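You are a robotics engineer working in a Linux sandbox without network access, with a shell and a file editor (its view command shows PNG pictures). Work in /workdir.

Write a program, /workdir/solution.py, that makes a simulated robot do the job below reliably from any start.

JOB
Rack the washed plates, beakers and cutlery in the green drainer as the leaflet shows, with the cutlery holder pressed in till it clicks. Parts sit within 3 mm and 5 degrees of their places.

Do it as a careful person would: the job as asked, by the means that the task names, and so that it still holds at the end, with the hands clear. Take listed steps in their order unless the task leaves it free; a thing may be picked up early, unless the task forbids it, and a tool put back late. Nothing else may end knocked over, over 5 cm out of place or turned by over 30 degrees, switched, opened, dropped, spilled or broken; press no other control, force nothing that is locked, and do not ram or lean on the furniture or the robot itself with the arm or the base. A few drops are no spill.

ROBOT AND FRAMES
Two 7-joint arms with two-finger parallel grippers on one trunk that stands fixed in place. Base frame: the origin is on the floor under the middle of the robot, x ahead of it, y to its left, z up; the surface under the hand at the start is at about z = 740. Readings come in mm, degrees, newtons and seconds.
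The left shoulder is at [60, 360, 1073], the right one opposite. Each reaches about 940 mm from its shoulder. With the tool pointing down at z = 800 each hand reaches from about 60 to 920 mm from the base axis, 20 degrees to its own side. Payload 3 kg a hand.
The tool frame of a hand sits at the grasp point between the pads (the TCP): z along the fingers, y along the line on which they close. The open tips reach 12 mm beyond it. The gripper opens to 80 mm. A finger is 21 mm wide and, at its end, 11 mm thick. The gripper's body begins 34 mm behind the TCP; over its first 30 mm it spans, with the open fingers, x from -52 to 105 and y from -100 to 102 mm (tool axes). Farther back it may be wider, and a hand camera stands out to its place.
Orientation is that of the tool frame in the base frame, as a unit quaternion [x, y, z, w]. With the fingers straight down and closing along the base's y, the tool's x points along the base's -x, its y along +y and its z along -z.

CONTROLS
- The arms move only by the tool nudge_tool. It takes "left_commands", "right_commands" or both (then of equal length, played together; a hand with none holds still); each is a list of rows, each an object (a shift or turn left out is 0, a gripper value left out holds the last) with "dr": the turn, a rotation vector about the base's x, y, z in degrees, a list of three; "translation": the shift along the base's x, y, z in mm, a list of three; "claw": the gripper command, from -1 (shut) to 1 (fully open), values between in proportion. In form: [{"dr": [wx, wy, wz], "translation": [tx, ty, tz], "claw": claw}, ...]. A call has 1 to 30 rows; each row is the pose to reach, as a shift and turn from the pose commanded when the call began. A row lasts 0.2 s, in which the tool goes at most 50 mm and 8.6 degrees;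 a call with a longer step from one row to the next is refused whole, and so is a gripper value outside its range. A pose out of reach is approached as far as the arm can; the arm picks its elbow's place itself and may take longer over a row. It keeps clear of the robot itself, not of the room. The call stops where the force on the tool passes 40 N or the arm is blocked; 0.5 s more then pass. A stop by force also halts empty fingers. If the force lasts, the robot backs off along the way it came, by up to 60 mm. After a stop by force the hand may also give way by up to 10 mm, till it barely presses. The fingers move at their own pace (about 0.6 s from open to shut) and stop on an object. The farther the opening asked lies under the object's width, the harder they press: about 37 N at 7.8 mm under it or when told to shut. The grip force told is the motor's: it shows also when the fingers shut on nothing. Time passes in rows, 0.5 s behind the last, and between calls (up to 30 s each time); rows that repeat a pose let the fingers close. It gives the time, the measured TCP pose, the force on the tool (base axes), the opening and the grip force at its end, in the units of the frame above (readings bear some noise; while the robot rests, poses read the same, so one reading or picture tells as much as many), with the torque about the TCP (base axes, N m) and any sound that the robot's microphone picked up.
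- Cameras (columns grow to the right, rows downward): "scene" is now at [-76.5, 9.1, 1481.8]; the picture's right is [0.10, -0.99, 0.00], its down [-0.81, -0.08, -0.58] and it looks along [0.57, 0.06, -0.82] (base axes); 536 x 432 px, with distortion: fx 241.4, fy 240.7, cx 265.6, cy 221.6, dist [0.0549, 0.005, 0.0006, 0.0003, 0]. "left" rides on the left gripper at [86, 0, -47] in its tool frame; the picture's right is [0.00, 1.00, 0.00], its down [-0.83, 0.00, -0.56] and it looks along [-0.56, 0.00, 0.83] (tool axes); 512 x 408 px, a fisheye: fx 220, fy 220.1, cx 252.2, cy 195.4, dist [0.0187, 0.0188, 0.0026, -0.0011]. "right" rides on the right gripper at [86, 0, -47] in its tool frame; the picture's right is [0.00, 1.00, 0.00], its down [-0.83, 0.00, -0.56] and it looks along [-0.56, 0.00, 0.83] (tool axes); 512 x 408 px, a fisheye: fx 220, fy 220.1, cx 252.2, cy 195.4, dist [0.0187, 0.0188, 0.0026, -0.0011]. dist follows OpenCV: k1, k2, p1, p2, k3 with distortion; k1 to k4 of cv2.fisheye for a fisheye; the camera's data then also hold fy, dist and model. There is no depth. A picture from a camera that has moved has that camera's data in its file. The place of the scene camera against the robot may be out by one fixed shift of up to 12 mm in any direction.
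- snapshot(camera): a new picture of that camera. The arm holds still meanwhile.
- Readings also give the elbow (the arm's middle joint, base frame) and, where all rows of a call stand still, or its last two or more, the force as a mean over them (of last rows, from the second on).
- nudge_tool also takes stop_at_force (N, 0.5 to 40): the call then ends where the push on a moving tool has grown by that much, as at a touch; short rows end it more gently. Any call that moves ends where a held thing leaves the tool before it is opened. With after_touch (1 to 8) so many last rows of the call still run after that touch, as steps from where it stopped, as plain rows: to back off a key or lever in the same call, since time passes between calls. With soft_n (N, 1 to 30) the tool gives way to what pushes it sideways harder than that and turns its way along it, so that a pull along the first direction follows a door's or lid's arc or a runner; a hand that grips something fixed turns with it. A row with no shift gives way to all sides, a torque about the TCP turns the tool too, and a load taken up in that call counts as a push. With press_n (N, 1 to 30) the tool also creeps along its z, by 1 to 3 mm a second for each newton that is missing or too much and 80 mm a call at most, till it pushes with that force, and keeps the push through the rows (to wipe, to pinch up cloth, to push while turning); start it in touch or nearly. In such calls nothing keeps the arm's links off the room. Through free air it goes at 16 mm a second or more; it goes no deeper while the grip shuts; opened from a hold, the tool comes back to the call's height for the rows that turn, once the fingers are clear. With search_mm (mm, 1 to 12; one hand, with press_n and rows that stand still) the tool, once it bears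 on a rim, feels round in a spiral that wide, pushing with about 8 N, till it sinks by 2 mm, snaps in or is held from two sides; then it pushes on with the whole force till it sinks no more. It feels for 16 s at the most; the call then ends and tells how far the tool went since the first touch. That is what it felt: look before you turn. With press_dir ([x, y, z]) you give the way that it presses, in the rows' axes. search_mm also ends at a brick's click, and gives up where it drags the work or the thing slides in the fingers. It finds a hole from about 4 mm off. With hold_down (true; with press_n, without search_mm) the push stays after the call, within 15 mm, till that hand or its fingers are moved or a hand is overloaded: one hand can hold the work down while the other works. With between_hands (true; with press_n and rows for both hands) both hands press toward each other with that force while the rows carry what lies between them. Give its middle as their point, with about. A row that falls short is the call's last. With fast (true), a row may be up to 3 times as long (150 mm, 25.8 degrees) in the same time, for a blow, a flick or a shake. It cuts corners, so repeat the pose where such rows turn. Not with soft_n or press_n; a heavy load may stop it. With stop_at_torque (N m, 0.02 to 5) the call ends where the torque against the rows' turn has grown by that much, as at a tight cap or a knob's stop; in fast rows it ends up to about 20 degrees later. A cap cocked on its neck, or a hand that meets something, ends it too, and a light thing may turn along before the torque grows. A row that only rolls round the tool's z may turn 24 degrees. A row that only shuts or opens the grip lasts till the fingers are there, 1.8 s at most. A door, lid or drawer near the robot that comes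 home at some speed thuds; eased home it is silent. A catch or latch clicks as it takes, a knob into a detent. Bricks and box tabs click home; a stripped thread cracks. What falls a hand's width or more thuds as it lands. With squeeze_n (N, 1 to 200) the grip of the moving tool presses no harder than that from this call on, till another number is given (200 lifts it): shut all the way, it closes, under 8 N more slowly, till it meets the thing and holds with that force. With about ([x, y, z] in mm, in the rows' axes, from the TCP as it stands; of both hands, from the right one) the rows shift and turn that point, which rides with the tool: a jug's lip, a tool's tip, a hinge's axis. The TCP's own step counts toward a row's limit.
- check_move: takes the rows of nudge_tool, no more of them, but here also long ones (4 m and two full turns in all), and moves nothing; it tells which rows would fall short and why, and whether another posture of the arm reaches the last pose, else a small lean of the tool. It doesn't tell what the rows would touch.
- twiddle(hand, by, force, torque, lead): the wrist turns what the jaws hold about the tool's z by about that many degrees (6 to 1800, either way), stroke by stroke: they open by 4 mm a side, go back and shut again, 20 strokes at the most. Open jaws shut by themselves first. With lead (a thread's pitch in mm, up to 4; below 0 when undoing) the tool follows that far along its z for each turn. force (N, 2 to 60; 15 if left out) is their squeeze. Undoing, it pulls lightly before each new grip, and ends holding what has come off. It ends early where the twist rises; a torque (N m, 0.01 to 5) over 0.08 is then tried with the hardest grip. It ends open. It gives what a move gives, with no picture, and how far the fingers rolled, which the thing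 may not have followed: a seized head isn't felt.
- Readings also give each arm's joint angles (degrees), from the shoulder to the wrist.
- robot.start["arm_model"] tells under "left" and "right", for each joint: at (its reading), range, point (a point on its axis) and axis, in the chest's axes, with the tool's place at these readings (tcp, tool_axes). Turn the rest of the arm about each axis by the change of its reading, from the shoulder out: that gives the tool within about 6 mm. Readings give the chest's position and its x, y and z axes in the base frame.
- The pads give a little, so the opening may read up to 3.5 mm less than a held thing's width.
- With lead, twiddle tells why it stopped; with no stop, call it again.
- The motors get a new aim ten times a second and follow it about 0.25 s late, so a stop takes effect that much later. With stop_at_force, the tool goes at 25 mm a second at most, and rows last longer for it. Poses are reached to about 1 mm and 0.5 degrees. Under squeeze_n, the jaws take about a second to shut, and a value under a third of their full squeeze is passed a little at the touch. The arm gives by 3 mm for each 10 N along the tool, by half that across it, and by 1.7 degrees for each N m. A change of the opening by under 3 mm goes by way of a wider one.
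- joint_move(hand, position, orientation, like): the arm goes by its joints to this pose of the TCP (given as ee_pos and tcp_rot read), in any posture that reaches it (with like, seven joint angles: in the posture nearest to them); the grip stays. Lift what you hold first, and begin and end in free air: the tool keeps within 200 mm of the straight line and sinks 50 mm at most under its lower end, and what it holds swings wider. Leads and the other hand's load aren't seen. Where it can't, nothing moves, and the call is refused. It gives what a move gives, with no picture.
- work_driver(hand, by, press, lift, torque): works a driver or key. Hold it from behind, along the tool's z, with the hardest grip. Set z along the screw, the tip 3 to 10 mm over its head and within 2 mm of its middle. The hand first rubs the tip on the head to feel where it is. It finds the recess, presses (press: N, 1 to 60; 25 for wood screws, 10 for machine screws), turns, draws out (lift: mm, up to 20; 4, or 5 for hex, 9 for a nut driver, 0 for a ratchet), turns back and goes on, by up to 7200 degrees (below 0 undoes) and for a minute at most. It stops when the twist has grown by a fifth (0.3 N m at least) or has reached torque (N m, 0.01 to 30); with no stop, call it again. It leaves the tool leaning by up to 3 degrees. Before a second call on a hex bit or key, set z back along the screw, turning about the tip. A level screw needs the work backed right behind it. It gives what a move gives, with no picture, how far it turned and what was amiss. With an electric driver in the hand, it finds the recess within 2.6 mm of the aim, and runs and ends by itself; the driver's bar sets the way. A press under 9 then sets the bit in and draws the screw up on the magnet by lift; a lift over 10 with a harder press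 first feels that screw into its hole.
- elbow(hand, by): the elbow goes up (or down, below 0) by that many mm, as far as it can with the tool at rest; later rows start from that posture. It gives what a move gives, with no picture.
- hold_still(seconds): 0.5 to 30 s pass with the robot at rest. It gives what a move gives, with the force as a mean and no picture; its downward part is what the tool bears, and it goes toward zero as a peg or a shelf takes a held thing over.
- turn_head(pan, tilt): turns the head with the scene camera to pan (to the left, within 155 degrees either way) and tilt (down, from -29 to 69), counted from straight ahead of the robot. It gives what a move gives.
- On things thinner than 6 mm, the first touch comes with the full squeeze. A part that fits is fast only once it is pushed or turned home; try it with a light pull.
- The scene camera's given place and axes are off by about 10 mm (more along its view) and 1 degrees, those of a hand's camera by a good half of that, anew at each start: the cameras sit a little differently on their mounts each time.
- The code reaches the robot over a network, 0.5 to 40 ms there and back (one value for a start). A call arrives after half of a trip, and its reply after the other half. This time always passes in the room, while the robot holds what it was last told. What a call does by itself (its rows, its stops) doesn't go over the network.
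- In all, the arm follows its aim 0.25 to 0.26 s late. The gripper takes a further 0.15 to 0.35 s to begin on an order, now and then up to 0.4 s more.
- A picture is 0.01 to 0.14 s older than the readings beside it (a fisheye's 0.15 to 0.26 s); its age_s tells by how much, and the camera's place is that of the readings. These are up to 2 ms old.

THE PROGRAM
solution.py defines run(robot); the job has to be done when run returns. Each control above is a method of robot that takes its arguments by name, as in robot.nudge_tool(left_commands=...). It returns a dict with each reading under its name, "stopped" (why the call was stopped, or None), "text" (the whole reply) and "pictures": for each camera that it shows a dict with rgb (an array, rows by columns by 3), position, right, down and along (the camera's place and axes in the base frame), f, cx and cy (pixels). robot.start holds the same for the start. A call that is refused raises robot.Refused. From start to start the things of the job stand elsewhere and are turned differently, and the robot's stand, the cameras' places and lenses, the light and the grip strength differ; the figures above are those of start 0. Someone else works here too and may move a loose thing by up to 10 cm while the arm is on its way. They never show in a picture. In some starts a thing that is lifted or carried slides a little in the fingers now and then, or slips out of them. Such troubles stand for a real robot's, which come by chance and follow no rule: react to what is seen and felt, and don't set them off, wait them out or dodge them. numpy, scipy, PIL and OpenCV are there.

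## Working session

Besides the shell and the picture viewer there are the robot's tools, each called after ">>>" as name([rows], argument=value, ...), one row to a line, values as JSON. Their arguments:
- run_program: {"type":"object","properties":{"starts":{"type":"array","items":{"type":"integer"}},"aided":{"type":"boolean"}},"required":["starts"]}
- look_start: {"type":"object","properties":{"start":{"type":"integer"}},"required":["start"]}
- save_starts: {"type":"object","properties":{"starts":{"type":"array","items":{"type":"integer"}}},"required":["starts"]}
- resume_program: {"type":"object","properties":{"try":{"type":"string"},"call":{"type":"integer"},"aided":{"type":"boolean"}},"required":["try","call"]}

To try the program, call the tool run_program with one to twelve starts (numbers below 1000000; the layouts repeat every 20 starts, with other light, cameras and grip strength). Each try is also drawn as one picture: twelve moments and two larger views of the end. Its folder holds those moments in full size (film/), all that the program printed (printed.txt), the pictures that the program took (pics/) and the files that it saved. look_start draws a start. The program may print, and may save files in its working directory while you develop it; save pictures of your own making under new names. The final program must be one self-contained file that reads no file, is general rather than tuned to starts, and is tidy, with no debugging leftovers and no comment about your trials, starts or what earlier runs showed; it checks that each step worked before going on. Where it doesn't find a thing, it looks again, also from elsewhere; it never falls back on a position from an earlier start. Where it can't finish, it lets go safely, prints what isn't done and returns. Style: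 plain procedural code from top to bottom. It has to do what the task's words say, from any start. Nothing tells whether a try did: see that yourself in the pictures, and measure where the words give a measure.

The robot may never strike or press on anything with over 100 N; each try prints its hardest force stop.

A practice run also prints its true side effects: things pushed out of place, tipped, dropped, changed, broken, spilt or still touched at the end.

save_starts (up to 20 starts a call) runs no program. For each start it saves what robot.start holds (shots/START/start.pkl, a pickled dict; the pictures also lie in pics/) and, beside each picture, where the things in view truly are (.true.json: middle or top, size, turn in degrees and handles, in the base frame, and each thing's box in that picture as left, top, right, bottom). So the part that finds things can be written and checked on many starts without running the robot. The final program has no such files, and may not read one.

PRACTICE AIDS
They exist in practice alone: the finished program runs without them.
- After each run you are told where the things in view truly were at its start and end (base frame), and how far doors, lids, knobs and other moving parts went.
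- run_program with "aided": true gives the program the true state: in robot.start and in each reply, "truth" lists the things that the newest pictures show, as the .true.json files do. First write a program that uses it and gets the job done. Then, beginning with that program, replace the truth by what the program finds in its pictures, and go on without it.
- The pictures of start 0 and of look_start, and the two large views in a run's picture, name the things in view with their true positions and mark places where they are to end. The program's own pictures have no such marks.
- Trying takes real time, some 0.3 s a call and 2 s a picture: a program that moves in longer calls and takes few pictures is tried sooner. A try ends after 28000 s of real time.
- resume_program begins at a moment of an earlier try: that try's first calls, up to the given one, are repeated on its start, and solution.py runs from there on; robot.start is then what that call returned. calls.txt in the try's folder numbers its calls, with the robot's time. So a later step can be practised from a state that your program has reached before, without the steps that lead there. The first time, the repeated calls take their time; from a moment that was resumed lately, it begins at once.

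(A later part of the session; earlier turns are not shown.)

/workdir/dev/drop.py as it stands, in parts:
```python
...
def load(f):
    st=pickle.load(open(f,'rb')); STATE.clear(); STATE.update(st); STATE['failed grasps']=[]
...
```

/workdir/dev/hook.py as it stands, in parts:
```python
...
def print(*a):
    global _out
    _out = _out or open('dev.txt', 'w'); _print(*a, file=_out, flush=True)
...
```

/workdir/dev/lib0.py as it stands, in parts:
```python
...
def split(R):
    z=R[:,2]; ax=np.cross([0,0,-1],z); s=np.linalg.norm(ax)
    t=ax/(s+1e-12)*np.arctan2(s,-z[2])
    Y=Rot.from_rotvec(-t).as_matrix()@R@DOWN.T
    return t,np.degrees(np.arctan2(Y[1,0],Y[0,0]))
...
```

>>> run_program(starts=[332,333,334,335,336,337,338,339,660,663,664,667])

```text
start 332: the program ran to its end; ended at 713 s after 459 calls; force stops 0; side effects: none; picture: runs/049_start332/film.png
truly, at the start (base frame, mm): small plate middle [415.0, 345.0, 763.0], turned -90.0 degrees; small plate middle [680.0, 568.0, 763.0], turned 14.0 degrees; small plate middle [595.0, 345.0, 763.0], turned -90.0 degrees; small plate middle [389.0, 556.0, 763.0], turned 96.0 degrees; beaker middle [711.0, -313.0, 786.0], turned 8.0 degrees; beaker middle [531.0, -375.0, 781.0], turned -15.0 degrees; beaker middle [705.0, -84.0, 787.0], turned 133.0 degrees; rice spoon middle [490.0, -205.0, 755.0], turned 27.0 degrees; rice spoon middle [433.0, -205.0, 755.0], turned 27.0 degrees; small ladle middle [370.0, -223.0, 761.0], turned 101.0 degrees; cutlery holder middle [563.0, -220.0, 788.0], turned 0.0 degrees; long draining board middle [505.0, 140.0, 754.0], turned -90.0 degrees; dish drainer middle [505.0, 75.0, 794.0], turned -90.0 degrees; drainer leaflet middle [852.0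, 133.0, 873.0], turned -89.0 degrees
truly, at the end (base frame, mm): small plate middle [505.0, 143.0, 844.0], turned -17.0 degrees; small plate middle [505.0, 177.0, 844.0], turned 2.0 degrees; small plate middle [505.0, 211.0, 846.0], turned -5.0 degrees; small plate middle [505.0, 109.0, 846.0], turned 171.0 degrees; beaker middle [432.0, 24.0, 811.0], turned 61.0 degrees; beaker middle [505.0, 25.0, 811.0], turned 40.0 degrees; beaker middle [577.0, 27.0, 811.0], turned -109.0 degrees; rice spoon middle [457.0, -73.0, 850.0], turned -109.0 degrees; rice spoon middle [551.0, -74.0, 851.0], turned -85.0 degrees; small ladle middle [506.0, -83.0, 866.0], turned -89.0 degrees; cutlery holder middle [505.0, -58.0, 808.0], turned -90.0 degrees
ladle: it is no longer where it was
Everything is racked.

start 333: the program ran to its end; ended at 795 s after 518 calls; force stops 0; side effects: none; picture: runs/049_start333/film.png
truly, at the start (base frame, mm): small plate middle [415.0, 345.0, 763.0], turned -90.0 degrees; small plate middle [641.0, 571.0, 763.0], turned -109.0 degrees; small plate middle [595.0, 345.0, 763.0], turned -90.0 degrees; small plate middle [401.0, 607.0, 763.0], turned 150.0 degrees; beaker middle [675.0, -220.0, 791.0], turned -142.0 degrees; beaker middle [572.0, -240.0, 791.0], turned 1.0 degrees; beaker middle [675.0, -68.0, 791.0], turned -113.0 degrees; rice spoon middle [490.0, -205.0, 755.0], turned 27.0 degrees; rice spoon middle [433.0, -205.0, 755.0], turned 27.0 degrees; small ladle middle [370.0, -223.0, 761.0], turned 101.0 degrees; cutlery holder middle [454.0, -417.0, 757.0], turned 69.0 degrees; long draining board middle [505.0, 140.0, 754.0], turned -90.0 degrees; dish drainer middle [505.0, 75.0, 794.0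], turned -90.0 degrees; drainer leaflet middle [843.0, 152.0, 873.0], turned -85.0 degrees
truly, at the end (base frame, mm): small plate middle [505.0, 143.0, 844.0], turned -6.0 degrees; small plate middle [505.0, 177.0, 846.0], turned -148.0 degrees; small plate middle [505.0, 211.0, 845.0], turned -28.0 degrees; small plate middle [505.0, 109.0, 846.0], turned 179.0 degrees; beaker middle [431.0, 25.0, 811.0], turned -134.0 degrees; beaker middle [504.0, 25.0, 811.0], turned 46.0 degrees; beaker middle [577.0, 25.0, 811.0], turned -59.0 degrees; rice spoon middle [462.0, -73.0, 850.0], turned -91.0 degrees; rice spoon middle [550.0, -73.0, 850.0], turned -87.0 degrees; small ladle middle [505.0, -83.0, 866.0], turned -92.0 degrees; cutlery holder middle [506.0, -57.0, 808.0], turned 90.0 degrees
pink plate: it does not go down
ladle: it has slid in the fingers
Everything is racked.

start 334: the program ran to its end; ended at 743 s after 477 calls; force stops 2, the hardest at 40 N; side effects: none; picture: runs/049_start334/film.png
truly, at the start (base frame, mm): small plate middle [365.0, 345.0, 763.0], turned -90.0 degrees; small plate middle [598.0, 590.0, 763.0], turned -163.0 degrees; small plate middle [545.0, 345.0, 763.0], turned -90.0 degrees; small plate middle [389.0, 542.0, 763.0], turned 13.0 degrees; beaker middle [593.0, -220.0, 791.0], turned -90.0 degrees; beaker middle [660.0, -371.0, 781.0], turned -26.0 degrees; beaker middle [677.0, -152.0, 781.0], turned 161.0 degrees; rice spoon middle [440.0, -205.0, 755.0], turned 27.0 degrees; rice spoon middle [383.0, -205.0, 755.0], turned 27.0 degrees; small ladle middle [320.0, -223.0, 761.0], turned 101.0 degrees; cutlery holder middle [513.0, -220.0, 788.0], turned 0.0 degrees; dish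 drainer middle [455.0, 75.0, 794.0], turned -90.0 degrees; long draining board middle [455.0, 140.0, 754.0], turned -90.0 degrees; drainer leaflet middle [784.0, 154.0, 873.0], turned -97.0 degrees
truly, at the end (base frame, mm): small plate middle [455.0, 211.0, 846.0], turned -177.0 degrees; small plate middle [455.0, 177.0, 846.0], turned -179.0 degrees; small plate middle [455.0, 143.0, 844.0], turned -161.0 degrees; small plate middle [455.0, 109.0, 844.0], turned 1.0 degrees; beaker middle [381.0, 24.0, 811.0], turned -96.0 degrees; beaker middle [455.0, 24.0, 811.0], turned 21.0 degrees; beaker middle [527.0, 25.0, 811.0], turned -132.0 degrees; rice spoon middle [408.0, -73.0, 850.0], turned -108.0 degrees; rice spoon middle [499.0, -73.0, 850.0], turned -88.0 degrees; small ladle middle [456.0, -83.0, 866.0], turned -89.0 degrees; cutlery holder middle [456.0, -57.0, 808.0], turned -90.0 degrees
first lime plate: stopped in row 6 (left hand): the force on the tool passed its limit at 40 N (the readings are from after the stop); the commanded pose is now the measured one
left hand: stopped in row 2 (left hand): the force on the tool passed its limit at 40 N (the readings are from after the stop); the commanded pose is now the measured one
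ladle: it has slid in the fingers
Everything is racked.

start 335: the program ran to its end; ended at 735 s after 489 calls; force stops 0; side effects: none; picture: runs/049_start335/film.png
truly, at the start (base frame, mm): small plate middle [333.0, 307.0, 763.0], turned 157.0 degrees; small plate middle [615.0, 506.0, 763.0], turned -146.0 degrees; small plate middle [545.0, 295.0, 763.0], turned -90.0 degrees; small plate middle [352.0, 544.0, 763.0], turned 11.0 degrees; beaker middle [673.0, -288.0, 781.0], turned -46.0 degrees; beaker middle [454.0, -422.0, 786.0], turned 100.0 degrees; beaker middle [540.0, -448.0, 781.0], turned -155.0 degrees; rice spoon middle [440.0, -255.0, 755.0], turned 26.0 degrees; rice spoon middle [383.0, -255.0, 755.0], turned 26.0 degrees; small ladle middle [320.0, -273.0, 761.0], turned 100.0 degrees; cutlery holder middle [657.0, -416.0, 778.0], turned 1.0 degrees; drainer leaflet middle [763.0, 107.0, 873.0], turned -93.0 degrees; dish drainer middle [455.0, 25.0, 794.0], turned -90.0 degrees; long draining board middle [455.0, 90.0, 754.0], turned -90.0 degrees
truly, at the end (base frame, mm): small plate middle [455.0, 93.0, 845.0], turned 165.0 degrees; small plate middle [455.0, 127.0, 844.0], turned -161.0 degrees; small plate middle [455.0, 161.0, 846.0], turned -172.0 degrees; small plate middle [455.0, 59.0, 846.0], turned 2.0 degrees; beaker middle [381.0, -24.0, 811.0], turned -39.0 degrees; beaker middle [455.0, -25.0, 811.0], turned -85.0 degrees; beaker middle [528.0, -25.0, 811.0], turned -57.0 degrees; rice spoon middle [409.0, -123.0, 851.0], turned -100.0 degrees; rice spoon middle [497.0, -124.0, 852.0], turned -93.0 degrees; small ladle middle [453.0, -133.0, 867.0], turned -93.0 degrees; cutlery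 holder middle [455.0, -107.0, 808.0], turned -90.0 degrees
first lime plate: it is no longer where it was
Everything is racked.

start 336: the program ran to its end; ended at 946 s after 645 calls; force stops 0; side effects: none; picture: runs/049_start336/film.png
truly, at the start (base frame, mm): small plate middle [415.0, 195.0, 763.0], turned -90.0 degrees; small plate middle [674.0, 389.0, 763.0], turned -5.0 degrees; small plate middle [595.0, 195.0, 763.0], turned -90.0 degrees; small plate middle [460.0, 434.0, 763.0], turned 131.0 degrees; beaker middle [715.0, -443.0, 781.0], turned -95.0 degrees; beaker middle [545.0, -532.0, 781.0], turned -118.0 degrees; beaker middle [738.0, -284.0, 781.0], turned 84.0 degrees; rice spoon middle [490.0, -355.0, 755.0], turned 27.0 degrees; rice spoon middle [433.0, -355.0, 755.0], turned 27.0 degrees; small ladle middle [370.0, -373.0, 761.0], turned 101.0 degrees; cutlery holder middle [606.0, -370.0, 788.0], turned 108.0 degrees; dish drainer middle [505.0, -75.0, 794.0], turned -90.0 degrees; long draining board middle [505.0, -10.0, 754.0], turned -90.0 degrees; drainer leaflet middle [847.0, 57.0, 873.0], turned -96.0 degrees
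truly, at the end (base frame, mm): small plate middle [505.0, -7.0, 846.0], turned -104.0 degrees; small plate middle [505.0, 27.0, 845.0], turned 3.0 degrees; small plate middle [505.0, 61.0, 845.0], turned -6.0 degrees; small plate middle [505.0, -41.0, 846.0], turned -4.0 degrees; beaker middle [432.0, -124.0, 811.0], turned -20.0 degrees; beaker middle [506.0, -124.0, 811.0], turned -68.0 degrees; beaker middle [578.0, -124.0, 811.0], turned 152.0 degrees; rice spoon middle [459.0, -223.0, 850.0], turned -99.0 degrees; rice spoon middle [549.0, -223.0, 850.0], turned -86.0 degrees; small ladle middle [505.0, -233.0, 866.0], turned -88.0 degrees; cutlery holder middle [505.0, -207.0, 808.0], turned 90.0 degrees; steaming rack middle [422.0, 984.0, 791.0], turned -90.0 degrees
pink plate: it slipped out of the fingers
purple beaker: it slipped out of the fingers
yellow beaker: it is no longer in its place
yellow beaker: it is no longer in its place
yellow beaker: it is no longer in its place
yellow beaker: it is no longer in its place
Everything is racked.

start 337: the program ran to its end; ended at 824 s after 538 calls; force stops 0; side effects: none; picture: runs/049_start337/film.png
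truly, at the start (base frame, mm): small plate middle [403.0, 283.0, 763.0], turned -179.0 degrees; small plate middle [595.0, 475.0, 763.0], turned -90.0 degrees; small plate middle [595.0, 295.0, 763.0], turned -90.0 degrees; small plate middle [399.0, 510.0, 763.0], turned 25.0 degrees; beaker middle [705.0, -37.0, 787.0], turned -134.0 degrees; beaker middle [641.0, -386.0, 791.0], turned 22.0 degrees; beaker middle [733.0, -153.0, 766.0], turned -91.0 degrees; rice spoon middle [490.0, -255.0, 755.0], turned 26.0 degrees; rice spoon middle [433.0, -255.0, 755.0], turned 26.0 degrees; small ladle middle [370.0, -273.0, 761.0], turned 100.0 degrees; cutlery holder middle [484.0, -465.0, 757.0], turned 68.0 degrees; drainer leaflet middle [866.0, 95.0, 873.0], turned -93.0 degrees; dish drainer middle [505.0, 25.0, 794.0], turned -90.0 degrees; long draining board middle [505.0, 90.0, 754.0], turned -90.0 degrees
truly, at the end (base frame, mm): small plate middle [505.0, 93.0, 846.0], turned -176.0 degrees; small plate middle [505.0, 127.0, 846.0], turned -4.0 degrees; small plate middle [505.0, 161.0, 846.0], turned -4.0 degrees; small plate middle [505.0, 59.0, 846.0], turned 5.0 degrees; beaker middle [433.0, -25.0, 811.0], turned -80.0 degrees; beaker middle [504.0, -24.0, 811.0], turned 71.0 degrees; beaker middle [578.0, -23.0, 811.0], turned 5.0 degrees; rice spoon middle [462.0, -125.0, 852.0], turned -90.0 degrees; rice spoon middle [550.0, -125.0, 851.0], turned -88.0 degrees; small ladle middle [507.0, -135.0, 866.0], turned -85.0 degrees; cutlery holder middle [505.0, -108.0, 808.0], turned 90.0 degrees
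blue plate: it is no longer where it was
Everything is racked.

start 338: the program ran to its end; ended at 744 s after 468 calls; force stops 0; side effects: none; picture: runs/049_start338/film.png
truly, at the start (base frame, mm): small plate middle [365.0, 345.0, 763.0], turned -90.0 degrees; small plate middle [545.0, 525.0, 763.0], turned -90.0 degrees; small plate middle [602.0, 353.0, 763.0], turned -91.0 degrees; small plate middle [365.0, 525.0, 763.0], turned -90.0 degrees; beaker middle [585.0, -403.0, 781.0], turned 131.0 degrees; beaker middle [686.0, -232.0, 781.0], turned 52.0 degrees; beaker middle [678.0, 58.0, 787.0], turned -106.0 degrees; rice spoon middle [440.0, -205.0, 755.0], turned 27.0 degrees; rice spoon middle [383.0, -205.0, 755.0], turned 27.0 degrees; small ladle middle [320.0, -223.0, 761.0], turned 101.0 degrees; cutlery holder middle [565.0, -288.0, 788.0], turned -130.0 degrees; dish drainer middle [455.0, 75.0, 794.0], turned -90.0 degrees; long draining board middle [455.0, 140.0, 754.0], turned -90.0 degrees; drainer leaflet middle [793.0, 85.0, 873.0], turned -89.0 degrees
truly, at the end (base frame, mm): small plate middle [455.0, 143.0, 844.0], turned -177.0 degrees; small plate middle [455.0, 177.0, 846.0], turned -3.0 degrees; small plate middle [455.0, 211.0, 845.0], turned -2.0 degrees; small plate middle [455.0, 109.0, 846.0], turned -171.0 degrees; beaker middle [382.0, 25.0, 811.0], turned 154.0 degrees; beaker middle [455.0, 25.0, 811.0], turned 98.0 degrees; beaker middle [527.0, 26.0, 811.0], turned 50.0 degrees; rice spoon middle [411.0, -74.0, 850.0], turned -96.0 degrees; rice spoon middle [499.0, -74.0, 850.0], turned -89.0 degrees; small ladle middle [455.0, -84.0, 866.0], turned -91.0 degrees; cutlery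 holder middle [456.0, -58.0, 808.0], turned 90.0 degrees
Everything is racked.

start 339: the program ran to its end; ended at 827 s after 519 calls; force stops 0; side effects: none; picture: runs/049_start339/film.png
truly, at the start (base frame, mm): small plate middle [270.0, 330.0, 763.0], turned -148.0 degrees; small plate middle [537.0, 562.0, 763.0], turned 114.0 degrees; small plate middle [523.0, 305.0, 763.0], turned -82.0 degrees; small plate middle [281.0, 539.0, 763.0], turned -95.0 degrees; beaker middle [465.0, -437.0, 781.0], turned -61.0 degrees; beaker middle [641.0, -342.0, 765.0], turned 120.0 degrees; beaker middle [583.0, 78.0, 791.0], turned -90.0 degrees; rice spoon middle [390.0, -255.0, 755.0], turned 26.0 degrees; rice spoon middle [333.0, -255.0, 755.0], turned 26.0 degrees; small ladle middle [270.0, -273.0, 761.0], turned 101.0 degrees; cutlery holder middle [461.0, -305.0, 788.0], turned 4.0 degrees; drainer leaflet middle [749.0, 27.0, 873.0], turned -87.0 degrees; dish drainer middle [405.0, 25.0, 794.0], turned -90.0 degrees; long draining board middle [405.0, 90.0, 754.0], turned -90.0 degrees
truly, at the end (base frame, mm): small plate middle [405.0, 93.0, 845.0], turned -2.0 degrees; small plate middle [405.0, 127.0, 846.0], turned 177.0 degrees; small plate middle [405.0, 161.0, 846.0], turned -36.0 degrees; small plate middle [405.0, 59.0, 845.0], turned -5.0 degrees; beaker middle [332.0, -24.0, 811.0], turned -41.0 degrees; beaker middle [405.0, -25.0, 811.0], turned -143.0 degrees; beaker middle [477.0, -24.0, 811.0], turned 79.0 degrees; rice spoon middle [361.0, -124.0, 850.0], turned -93.0 degrees; rice spoon middle [448.0, -125.0, 850.0], turned -88.0 degrees; small ladle middle [404.0, -134.0, 866.0], turned -90.0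 degrees; cutlery holder middle [405.0, -108.0, 808.0], turned -90.0 degrees
first lime plate: it is no longer where it was
Everything is racked.

start 660: the program ran to its end; ended at 887 s after 567 calls; force stops 0; side effects: none; picture: runs/049_start660/film.png
truly, at the start (base frame, mm): small plate middle [315.0, 295.0, 763.0], turned -90.0 degrees; small plate middle [561.0, 502.0, 763.0], turned 109.0 degrees; small plate middle [495.0, 295.0, 763.0], turned -90.0 degrees; small plate middle [322.0, 549.0, 763.0], turned -2.0 degrees; beaker middle [358.0, -415.0, 787.0], turned 136.0 degrees; beaker middle [615.0, -359.0, 781.0], turned 126.0 degrees; beaker middle [581.0, -156.0, 791.0], turned 21.0 degrees; rice spoon middle [390.0, -255.0, 755.0], turned 27.0 degrees; rice spoon middle [333.0, -255.0, 755.0], turned 27.0 degrees; small ladle middle [270.0, -273.0, 761.0], turned 101.0 degrees; cutlery holder middle [465.0, -240.0, 788.0], turned -179.0 degrees; dish drainer middle [405.0, 25.0, 794.0], turned -90.0 degrees; long draining board middle [405.0, 90.0, 754.0], turned -90.0 degrees; drainer leaflet middle [761.0, 165.0, 873.0], turned -86.0 degrees
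truly, at the end (base frame, mm): small plate middle [405.0, 93.0, 846.0], turned -1.0 degrees; small plate middle [405.0, 127.0, 846.0], turned 176.0 degrees; small plate middle [405.0, 161.0, 846.0], turned -4.0 degrees; small plate middle [405.0, 59.0, 845.0], turned 2.0 degrees; beaker middle [331.0, -25.0, 811.0], turned -88.0 degrees; beaker middle [405.0, -25.0, 811.0], turned 172.0 degrees; beaker middle [477.0, -24.0, 811.0], turned 85.0 degrees; rice spoon middle [359.0, -123.0, 851.0], turned -92.0 degrees; rice spoon middle [448.0, -125.0, 851.0], turned -89.0 degrees; small ladle middle [404.0, -135.0, 866.0], turned -93.0 degrees; cutlery holder middle [405.0, -108.0, 808.0], turned 89.0 degrees
far spoon: it has slid in the fingers
near spoon: it has slid in the fingers
Everything is racked.

start 663: the program ran to its end; ended at 702 s after 470 calls; force stops 0; side effects: none; picture: runs/049_start663/film.png
truly, at the start (base frame, mm): small plate middle [365.0, 345.0, 763.0], turned -90.0 degrees; small plate middle [568.0, 561.0, 763.0], turned -167.0 degrees; small plate middle [545.0, 345.0, 763.0], turned -90.0 degrees; small plate middle [365.0, 525.0, 763.0], turned -90.0 degrees; beaker middle [572.0, -389.0, 781.0], turned 39.0 degrees; beaker middle [679.0, -331.0, 781.0], turned -164.0 degrees; beaker middle [692.0, -124.0, 781.0], turned -142.0 degrees; rice spoon middle [440.0, -205.0, 755.0], turned 26.0 degrees; rice spoon middle [383.0, -205.0, 755.0], turned 26.0 degrees; small ladle middle [320.0, -223.0, 761.0], turned 100.0 degrees; cutlery holder middle [513.0, -220.0, 788.0], turned 0.0 degrees; dish drainer middle [455.0, 75.0, 794.0], turned -90.0 degrees; long draining board middle [455.0, 140.0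, 754.0], turned -90.0 degrees; drainer leaflet middle [776.0, 173.0, 873.0], turned -90.0 degrees
truly, at the end (base frame, mm): small plate middle [455.0, 143.0, 846.0], turned -177.0 degrees; small plate middle [455.0, 177.0, 845.0], turned -178.0 degrees; small plate middle [455.0, 211.0, 844.0], turned -174.0 degrees; small plate middle [455.0, 109.0, 846.0], turned 4.0 degrees; beaker middle [382.0, 24.0, 811.0], turned 67.0 degrees; beaker middle [457.0, 25.0, 811.0], turned -114.0 degrees; beaker middle [528.0, 25.0, 811.0], turned -73.0 degrees; rice spoon middle [410.0, -75.0, 850.0], turned -95.0 degrees; rice spoon middle [499.0, -74.0, 850.0], turned -85.0 degrees; small ladle middle [455.0, -84.0, 866.0], turned -90.0 degrees; cutlery holder middle [454.0, -58.0, 808.0], turned -90.0 degrees
Everything is racked.

start 664: the program ran to its end; ended at 816 s after 533 calls; force stops 0; side effects: none; picture: runs/049_start664/film.png
truly, at the start (base frame, mm): small plate middle [361.0, 325.0, 763.0], turned 178.0 degrees; small plate middle [617.0, 509.0, 763.0], turned -53.0 degrees; small plate middle [594.0, 281.0, 763.0], turned 179.0 degrees; small plate middle [337.0, 553.0, 763.0], turned -57.0 degrees; beaker middle [484.0, -424.0, 781.0], turned 89.0 degrees; beaker middle [394.0, -428.0, 781.0], turned -134.0 degrees; beaker middle [677.0, -356.0, 781.0], turned -150.0 degrees; rice spoon middle [440.0, -255.0, 755.0], turned 27.0 degrees; rice spoon middle [383.0, -255.0, 755.0], turned 27.0 degrees; small ladle middle [320.0, -273.0, 761.0], turned 101.0 degrees; cutlery holder middle [595.0, -215.0, 788.0], turned -74.0 degrees; dish drainer middle [455.0, 25.0, 794.0], turned -90.0 degrees; long draining board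 middle [455.0, 90.0, 754.0], turned -90.0 degrees; drainer leaflet middle [795.0, 125.0, 873.0], turned -88.0 degrees
truly, at the end (base frame, mm): small plate middle [455.0, 93.0, 846.0], turned -125.0 degrees; small plate middle [455.0, 127.0, 844.0], turned -3.0 degrees; small plate middle [455.0, 161.0, 845.0], turned -175.0 degrees; small plate middle [455.0, 59.0, 844.0], turned -1.0 degrees; beaker middle [382.0, -23.0, 811.0], turned 115.0 degrees; beaker middle [453.0, -25.0, 811.0], turned -78.0 degrees; beaker middle [527.0, -26.0, 811.0], turned -69.0 degrees; rice spoon middle [411.0, -124.0, 850.0], turned -99.0 degrees; rice spoon middle [500.0, -124.0, 851.0], turned -88.0 degrees; small ladle middle [453.0, -134.0, 866.0], turned -99.0 degrees; cutlery holder middle [456.0, -108.0, 808.0], turned 90.0 degrees
Everything is racked.

start 667: the program ran to its end; ended at 723 s after 478 calls; force stops 1, the hardest at 40 N; side effects: none; picture: runs/049_start667/film.png
truly, at the start (base frame, mm): small plate middle [415.0, 195.0, 763.0], turned -90.0 degrees; small plate middle [665.0, 439.0, 763.0], turned -70.0 degrees; small plate middle [595.0, 195.0, 763.0], turned -90.0 degrees; small plate middle [409.0, 404.0, 763.0], turned 93.0 degrees; beaker middle [668.0, -537.0, 781.0], turned -105.0 degrees; beaker middle [728.0, -395.0, 781.0], turned 27.0 degrees; beaker middle [570.0, -464.0, 791.0], turned -17.0 degrees; rice spoon middle [490.0, -355.0, 755.0], turned 26.0 degrees; rice spoon middle [433.0, -355.0, 755.0], turned 26.0 degrees; small ladle middle [370.0, -373.0, 761.0], turned 100.0 degrees; cutlery holder middle [454.0, -529.0, 778.0], turned -82.0 degrees; dish drainer middle [505.0, -75.0, 794.0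], turned -90.0 degrees; long draining board middle [505.0, -10.0, 754.0], turned -90.0 degrees; drainer leaflet middle [827.0, 91.0, 873.0], turned -88.0 degrees
truly, at the end (base frame, mm): small plate middle [505.0, -7.0, 844.0], turned -19.0 degrees; small plate middle [505.0, 27.0, 846.0], turned -2.0 degrees; small plate middle [505.0, 61.0, 845.0], turned -174.0 degrees; small plate middle [505.0, -41.0, 845.0], turned 166.0 degrees; beaker middle [432.0, -125.0, 811.0], turned -75.0 degrees; beaker middle [504.0, -125.0, 811.0], turned 79.0 degrees; beaker middle [577.0, -124.0, 811.0], turned 75.0 degrees; rice spoon middle [460.0, -225.0, 850.0], turned -98.0 degrees; rice spoon middle [550.0, -225.0, 850.0], turned -82.0 degrees; small ladle middle [506.0, -235.0, 866.0], turned -88.0 degrees; cutlery holder middle [505.0, -208.0, 808.0], turned -90.0 degrees
first lime plate: stopped in row 7 (left hand): the force on the tool passed its limit at 40 N (the readings are from after the stop); the commanded pose is now the measured one
Everything is racked.
```

```bash
cd /workdir; cmp solution.py dev/solution_048.py && echo same; cat > dev/chk049.py <<'E'
import numpy as np
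D={332:((505,75),[(505,143),(505,177),(505,211),(505,109)],[(432,24),(505,25),(577,27)],(505,-58)),
333:((505,75),[(505,143),(505,177),(505,211),(505,109)],[(431,25),(504,25),(577,25)],(506,-57)),
334:((455,75),[(455,143),(455,177),(455,211),(455,109)],[(381,24),(455,24),(527,25)],(456,-57)),
335:((455,25),[(455,93),(455,127),(455,161),(455,59)],[(381,-24),(455,-25),(528,-25)],(455,-107)),
336:((505,-75),[(505,-7),(505,27),(505,61),(505,-41)],[(432,-124),(506,-124),(578,-124)],(505,-207)),
337:((505,25),[(505,93),(505,127),(505,161),(505,59)],[(433,-25),(504,-24),(578,-23)],(505,-108)),
338:((455,75),[(455,143),(455,177),(455,211),(455,109)],[(382,25),(455,25),(527,26)],(456,-58)),
339:((405,25),[(405,93),(405,127),(405,161),(405,59)],[(332,-24),(405,-25),(477,-24)],(405,-108)),
660:((405,25),[(405,93),(405,127),(405,161),(405,59)],[(331,-25),(405,-25),(477,-24)],(405,-108)),
663:((455,75),[(455,143),(455,177),(455,211),(455,109)],[(382,24),(457,25),(528,25)],(454,-58)),
664:((455,25),[(455,93),(455,127),(455,161),(455,59)],[(382,-23),(453,-25),(527,-26)],(456,-108)),
667:((505,-75),[(505,-7),(505,27),(505,61),(505,-41)],[(432,-125),(504,-125),(577,-124)],(505,-208))}
for s,(d,p,b,h) in D.items():
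    d=np.array(d)
    pe=max(np.hypot(*(np.array(q)-d-(0,y))) for q,y in zip(p,(68,102,136,34)))
    be=[round(float(np.hypot(*(np.array(q)-d-(x,-50)))),1) for q,x in zip(b,(-73,0,73))]
    print(s,'plates',round(pe,1),'beakers',be,'holder',np.array(h)-d-(0,-132))
E
python dev/chk049.py
for s in 334 667; do echo == $s; sed -n 36,110p runs/049_start$s/calls.txt | awk '{printf "%s:%s:%s  ", $1,$2,$4} END{print ""}'; ls runs/049_start$s/pics | grep png | sed -n 10,26p | tr '\n' ' '; echo; done; cat runs/04[89]_start*/printed.txt | sed 's/^[a-z ]*: //' | cut -c1-40 | sort | uniq -c
```

```text
same
332 plates 0.0 beakers [1.0, 0.0, 2.2] holder [ 0 -1]
333 plates 0.0 beakers [1.0, 1.0, 1.0] holder [1 0]
334 plates 0.0 beakers [1.4, 1.0, 1.0] holder [1 0]
335 plates 0.0 beakers [1.4, 0.0, 0.0] holder [0 0]
336 plates 0.0 beakers [1.0, 1.4, 1.0] holder [0 0]
337 plates 0.0 beakers [1.0, 1.4, 2.0] holder [ 0 -1]
338 plates 0.0 beakers [0.0, 0.0, 1.4] holder [ 1 -1]
339 plates 0.0 beakers [1.0, 0.0, 1.4] holder [ 0 -1]
660 plates 0.0 beakers [1.0, 0.0, 1.4] holder [ 0 -1]
663 plates 0.0 beakers [1.0, 2.0, 0.0] holder [-1 -1]
664 plates 0.0 beakers [2.0, 2.0, 1.4] holder [ 1 -1]
667 plates 0.0 beakers [0.0, 1.0, 1.4] holder [ 0 -1]
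== 334
36:50.9:nudge_tool  37:50.9:snapshot  38:55.5:joint_move  39:56.4:nudge_tool  40:58.4:joint_move  41:59.3:nudge_tool  42:59.3:snapshot  43:61.5:nudge_tool  44:63.5:joint_move  45:66.6:nudge_tool  46:66.6:check_move  47:66.6:snapshot  48:70.5:nudge_tool  49:72.5:nudge_tool  50:74.0:nudge_tool  51:75.0:nudge_tool  52:76.6:nudge_tool  53:79.3:nudge_tool  54:80.9:nudge_tool  55:81.7:nudge_tool  56:83.6:joint_move  57:85.7:joint_move  58:86.6:nudge_tool  59:86.6:check_move  60:86.7:snapshot  61:91.2:nudge_tool  62:92.1:nudge_tool  63:96.1:nudge_tool  64:97.9:nudge_tool  65:99.0:nudge_tool  66:101.2:nudge_tool  67:103.2:joint_move  68:104.2:nudge_tool  69:105.7:nudge_tool  70:105.7:snapshot  71:108.0:joint_move  72:108.9:nudge_tool  73:109.0:snapshot  74:111.5:nudge_tool  75:113.8:joint_move  76:116.9:nudge_tool  77:116.9:check_move  78:117.0:snapshot  79:119.0:nudge_tool  80:120.0:nudge_tool  81:120.9:nudge_tool  82:122.9:nudge_tool  83:125.0:nudge_tool  84:126.7:nudge_tool  85:128.4:nudge_tool  86:131.8:nudge_tool  87:133.0:joint_move  88:135.6:joint_move  89:137.0:nudge_tool  90:137.0:check_move  91:137.0:snapshot  92:142.3:nudge_tool  93:143.2:nudge_tool  94:144.2:nudge_tool  95:145.1:nudge_tool  96:149.0:nudge_tool  97:151.3:nudge_tool  98:152.4:nudge_tool  99:154.6:nudge_tool  100:155.6:joint_move  101:157.8:joint_move  102:158.7:nudge_tool  103:160.2:nudge_tool  104:160.3:snapshot  105:161.8:joint_move  106:162.7:nudge_tool  107:162.7:snapshot  108:165.0:nudge_tool  109:167.6:joint_move  110:170.6:nudge_tool  
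034_left.png 037_left.png 046_right.png 052_left.png 059_left.png 075_left.png 088_left.png 092_left.png 098_left.png 113_left.png 129_left.png 132_left.png 138_left.png 155_left.png 165_left.png 169_left.png 174_left.png 
== 667
36:46.2:snapshot  37:50.9:joint_move  38:52.6:nudge_tool  39:55.7:joint_move  40:57.4:nudge_tool  41:57.5:snapshot  42:59.8:nudge_tool  43:61.9:joint_move  44:65.0:nudge_tool  45:65.0:check_move  46:65.0:snapshot  47:67.1:nudge_tool  48:68.0:nudge_tool  49:69.0:nudge_tool  50:69.9:nudge_tool  51:70.9:nudge_tool  52:72.9:nudge_tool  53:74.4:nudge_tool  54:75.4:nudge_tool  55:77.0:nudge_tool  56:78.7:nudge_tool  57:80.7:nudge_tool  58:82.8:nudge_tool  59:84.1:joint_move  60:85.8:joint_move  61:86.7:nudge_tool  62:86.7:check_move  63:86.8:snapshot  64:91.2:nudge_tool  65:92.2:nudge_tool  66:93.1:nudge_tool  67:94.1:nudge_tool  68:95.0:nudge_tool  69:99.0:nudge_tool  70:100.8:nudge_tool  71:102.0:nudge_tool  72:104.1:nudge_tool  73:106.3:joint_move  74:107.2:nudge_tool  75:108.6:nudge_tool  76:108.6:snapshot  77:111.6:joint_move  78:113.3:nudge_tool  79:113.3:snapshot  80:115.7:nudge_tool  81:118.2:joint_move  82:121.3:nudge_tool  83:121.4:check_move  84:121.4:snapshot  85:123.5:nudge_tool  86:124.5:nudge_tool  87:125.4:nudge_tool  88:126.3:nudge_tool  89:128.3:nudge_tool  90:130.5:nudge_tool  91:132.1:nudge_tool  92:133.9:nudge_tool  93:137.2:nudge_tool  94:138.6:joint_move  95:141.2:joint_move  96:142.5:joint_move  97:143.9:nudge_tool  98:143.9:check_move  99:144.0:snapshot  100:148.5:nudge_tool  101:152.4:nudge_tool  102:154.4:nudge_tool  103:155.5:nudge_tool  104:157.7:nudge_tool  105:159.8:joint_move  106:160.7:nudge_tool  107:162.4:nudge_tool  108:162.5:snapshot  109:164.5:joint_move  110:165.4:nudge_tool  
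032_left.png 035_left.png 043_right.png 049_left.png 056_left.png 076_left.png 092_left.png 096_left.png 102_left.png 119_left.png 130_left.png 133_left.png 139_left.png 158_left.png 173_left.png 176_left.png 182_left.png 
     24 Everything is racked.
      1 it does not go down
      1 it does not turn in the fingers
     11 it has slid in the fingers
      5 it is no longer in its place
      8 it is no longer where it was
      9 it slipped out of the fingers
      1 something is in its way
      1 stopped in row 2 (left hand): the force 
      1 stopped in row 6 (left hand): the force 
      1 stopped in row 7 (left hand): the force 
```

View /workdir/runs/049_start334/film.png

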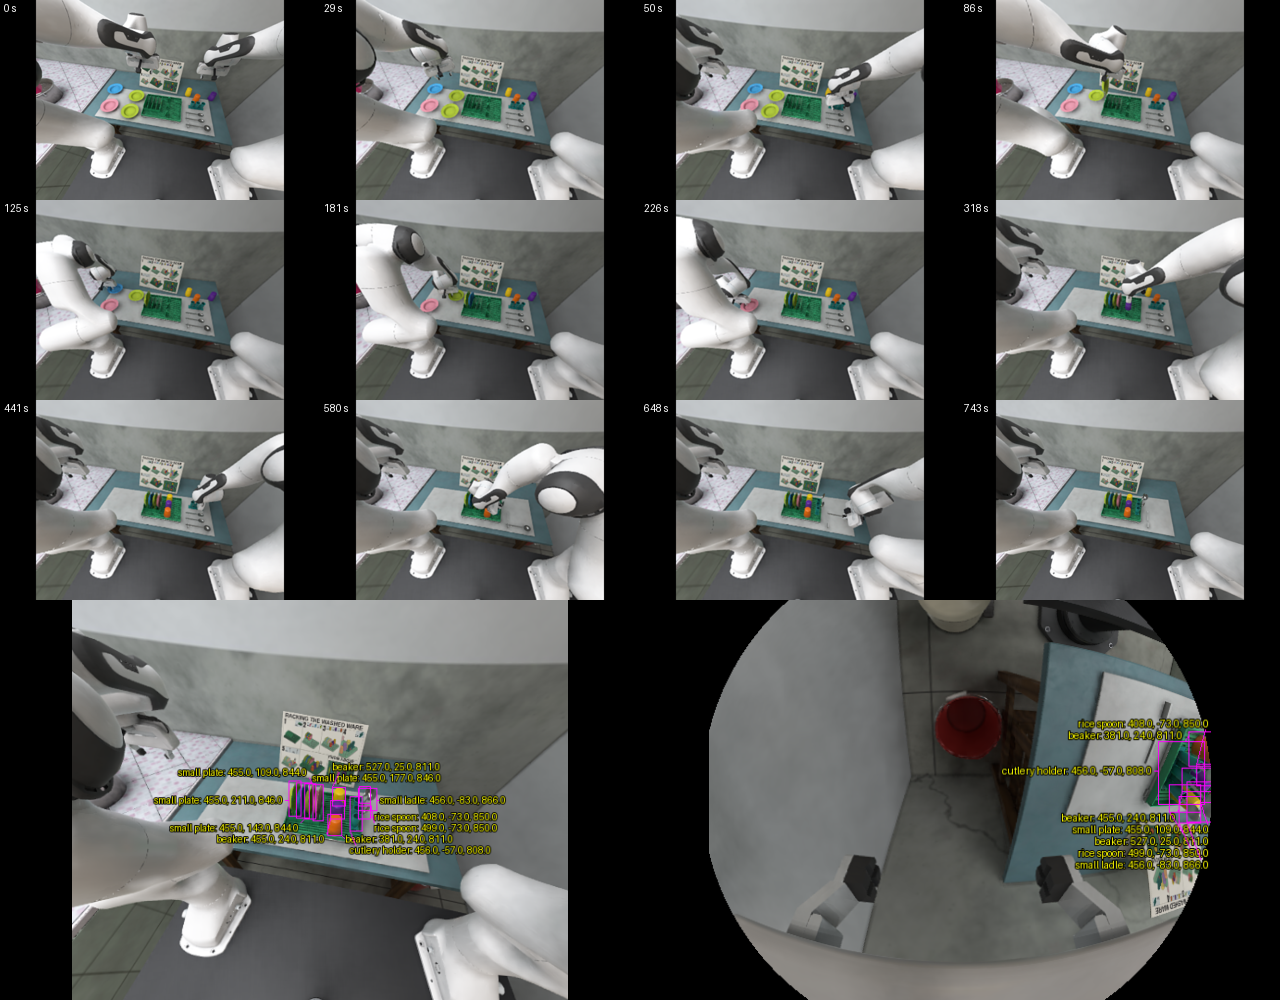

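View /workdir/runs/049_start336/film.png

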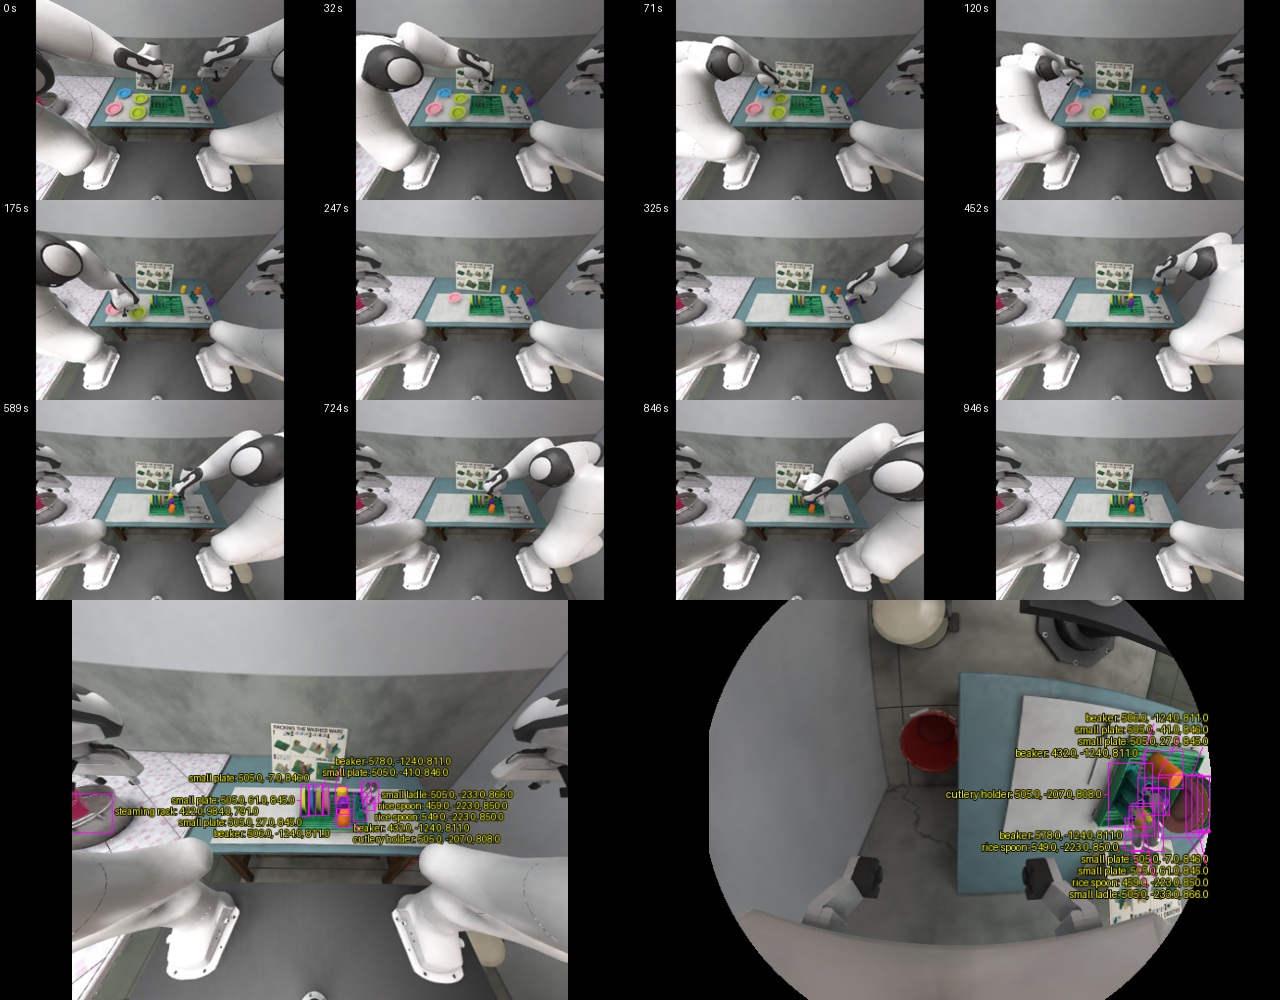

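```bash
cd /workdir; python - <<'E'
import cv2,glob,numpy as np,json
sel=['runs/049_start334/pics/%s_left.png'%n for n in ('052','059','075')]+['runs/049_start667/pics/%s_left.png'%n for n in ('049','056','076')]
ims=[cv2.resize(cv2.imread(f),(512,408)) for f in sel]
for im,f in zip(ims,sel):
    cv2.putText(im,f[14:17]+' '+f.split('/')[-1],(5,18),0,0.6,(0,255,255),2)
    j=json.load(open(f[:-3]+'json')); print(f,{k:np.round(j[k],2).tolist() for k in ('position','right','along')})
cv2.imwrite('/tmp/m049.png',np.vstack([np.hstack(ims[i:i+3]) for i in range(0,6,3)]))
E
grep -h -B3 -A3 "passed its limit" runs/04[37]_start*/dev.txt runs/04[0-1]_start*/dev.txt 2>/dev/null | cut -c1-220 | head -60; cat dev/hook.py | head -120
```

```text
runs/049_start334/pics/052_left.png {'position': [274.2, 339.1, 997.3], 'right': [0.08, 1.0, -0.0], 'along': [0.25, -0.02, -0.97]}
runs/049_start334/pics/059_left.png {'position': [319.3, 361.4, 874.7], 'right': [-0.68, 0.71, -0.17], 'along': [0.5, 0.29, -0.82]}
runs/049_start334/pics/075_left.png {'position': [370.0, 186.3, 1117.1], 'right': [0.0, 0.94, 0.34], 'along': [0.56, 0.28, -0.78]}
runs/049_start667/pics/049_left.png {'position': [516.2, 221.9, 1007.6], 'right': [0.3, 0.95, -0.0], 'along': [0.25, -0.08, -0.97]}
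runs/049_start667/pics/056_left.png {'position': [482.6, 221.3, 876.6], 'right': [-0.48, 0.86, -0.17], 'along': [0.55, 0.15, -0.82]}
runs/049_start667/pics/076_left.png {'position': [419.2, 36.9, 1117.1], 'right': [0.0, 0.94, 0.34], 'along': [0.56, 0.28, -0.78]}
   grasp right at [ 513.1 -220.1  787.2] tilt 0/-62 q [ 15.  17.   2. 142.  -1.  21. -72.] cost 0 comfort 148 0.0s
   hand: shift [-0.3 -0.2 -0.1] turn 1.1 w 31.3 err [ 0.6 -0.6 -0.2] tilt 0.8/1
   >> 318 nudge_tool heard: snap
   >> 318 nudge_tool row 5 (right hand): the force on the tool passed its limit at 40 N 
   -- not shown in place: second lime plate 45
   -- not shown in place: blue plate 46
   -- not shown in place: first lime plate 46


# ---- dev hook
import pickle, sys, time as _time
VIEWS = []; TRUTH = {}; LOG = []
_call, _snap, _run, _rack, _mih, _cg, _letgo, _survey = call, snap, run, rack, measure_in_hand, choose_grasp, let_go, survey
_print = print; _out = None
def print(*a):
    global _out
    _out = _out or open('dev.txt', 'w'); _print(*a, file=_out, flush=True)
np.set_printoptions(precision=1, suppress=True, linewidth=170)
TN={'plate':'small plate','beaker':'beaker','holder':'cutlery holder','spoon':'rice spoon','ladle':'small ladle'}
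def truth_of(kind, p):
    t=[t for t in TRUTH.get('now') or [] if t['name']==TN[kind]]
    return min(t,key=lambda t:np.linalg.norm(t['centre']-p)) if t else None
_T0 = _time.time(); WALL = 2300
class Late(Exception): pass
def call(control, **a):
    if _time.time() - _T0 > WALL: raise Late()
    try: r = _call(control, **a)
    except RuntimeError as e:
        if control == 'joint_move': print('   xx refused', len(LOG), a['hand'], reading(a['hand'], 'joint angles').round(), np.round(a['like']), bool(STATE['held'][a['hand']]))
        raise
    if r.get('truth') is not None: TRUTH['now'] = r['truth']
    if control=='check_move':
        if 'every row is in reach' not in r['text']: print('   ?? check', len(LOG)+1, r['text'][:150].replace('\n',' '))
    known=('stops so far','clock','left_','right_','chest','head','left joints allow','right joints allow','taken')
    for l in r['text'].split('\n'):
        if l.strip() and not l.startswith(known) and 'as much as was asked' not in l and control not in ('elbow','check_move'): print('   >>', len(LOG)+1, control, l.replace('stopped in ','').split('(the readings')[0].split('; the commanded')[0][:110])
    f = sys._getframe(1); names=[]
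    while f and f.f_code.co_name != 'run': names.append(f.f_code.co_name); f = f.f_back
    R = STATE['readings']
    LOG.append(dict(control=control, where='<'.join(names), tag=TRUTH.get('tag'), held={h: v and dict(v) for h, v in STATE['held'].items()}, truth=TRUTH.get('now'), rd={k: v for k, v in R.items() if k not in ('pictures', 'truth', 'arm_model')}))
    return r
def snap(camera):
    v = _snap(camera)
    f = sys._getframe(1); tag = f.f_code.co_name + '<' + f.f_back.f_code.co_name
    VIEWS.append(dict(v, tag=TRUTH.get('tag', '') + ' ' + tag, call=len(LOG), truth=TRUTH.get('now'), mounts=dict(STATE['mounts']), drainer=STATE['drainer'], gains=dict(STATE['gains']), things=dict(STATE['things']), held={h: v and dict(v) for h, v in STATE['held'].items()}, clock=STATE['readings']['clock'], state=pickle.dumps({k: v for k, v in STATE.items() if k not in ('robot', 'readings')})))
    return v
def survey():
    _survey(); D = STATE['drainer']
    print('drainer', D[:3, 3], round(bearing(D[:3, 0]), 2), [difference(CAMERA_MOUNT, STATE['mounts'][h])[:3] for h in SIDE], 'leaflet', STATE['things']['leaflet'][1][:2, 3]); return True
def rack(name):
    TRUTH['tag'] = name; print(f"== {name} call {len(LOG)} t {STATE['readings']['clock']:.0f}")
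    pickle.dump(dict({k: v for k, v in STATE.items() if k != 'robot'}, readings={k: v for k, v in STATE['readings'].items() if k not in ('pictures', 'truth', 'arm_model')}), open(f'state_{len(LOG)}.pkl', 'wb'))
    return _rack(name)
def choose_grasp(name):
    t0 = _time.time(); hand, way = _cg(name); kind, T = STATE['things'][name]; tool = T @ way['tool']
    print(f"   grasp {hand} at {middle_of(kind, T)} tilt {angle(T[:3, 2], Z):.0f}/{bearing(T[:3, 2]):.0f} q {best_posture(hand, tool)[0].round()} cost {way['cost']:.0f} comfort {comfort(hand, tool):.0f} {_time.time() - t0:.1f}s")
    return hand, way
def measure_in_hand(hand):
    hold = STATE['held'][hand]; old = hold['pose']; kind = PARTS[hold['name']][0]; _mih(hand); T = tool_pose(hand) @ hold['pose']; t = truth_of(kind, middle_of(kind, T))
    print(f"   hand: shift {hold['pose'][:3, 3] - old[:3, 3]} turn {angle(old[:3, 2], hold['pose'][:3, 2]):.1f} w {reading(hand, 'grip_width')}", t and f"err {middle_of(kind, T) - t['centre']} tilt {angle(T[:3, 2], Z):.1f}/{t['tilt']}" or '')
def run(robot):
    t0 = _time.time()
    try:
        _run(robot)
        if TRUTH.get('now') is not None:
            TRUTH['tag'] = 'end'; snap('scene'); pickle.dump(TRUTH['now'], open('end.pkl', 'wb'))
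    finally:
        pickle.dump(VIEWS, open('views.pkl', 'wb')); pickle.dump(LOG, open('log.pkl', 'wb')); _print('real', round(_time.time() - t0), 'cpu', round(process_time()), 'racked', len(STATE['racked']))
_sip = shows_in_place
def shows_in_place(name, view):
    ok = _sip(name, view)
    if not ok: print('   -- not shown in place:', name, len(VIEWS) - 1)
    return ok
_review = review
def review():
    TRUTH['tag'] = 'review'; _review()
_refit = refit
def refit(name, T, views, held=False):
    P, s = _refit(name, T, views, held); kind = PARTS[name][0]
    if held and kind in CUTLERY:
        t = truth_of(kind, T[:3,3]+70*T[:3,2]); print(f"   bowl {s:.2f} {apply(inv(T), bowl_of(kind, P))[:2]} tilt {angle(T[:3, 2], Z):.1f}/{t and t['tilt']}")
    return P, s
```

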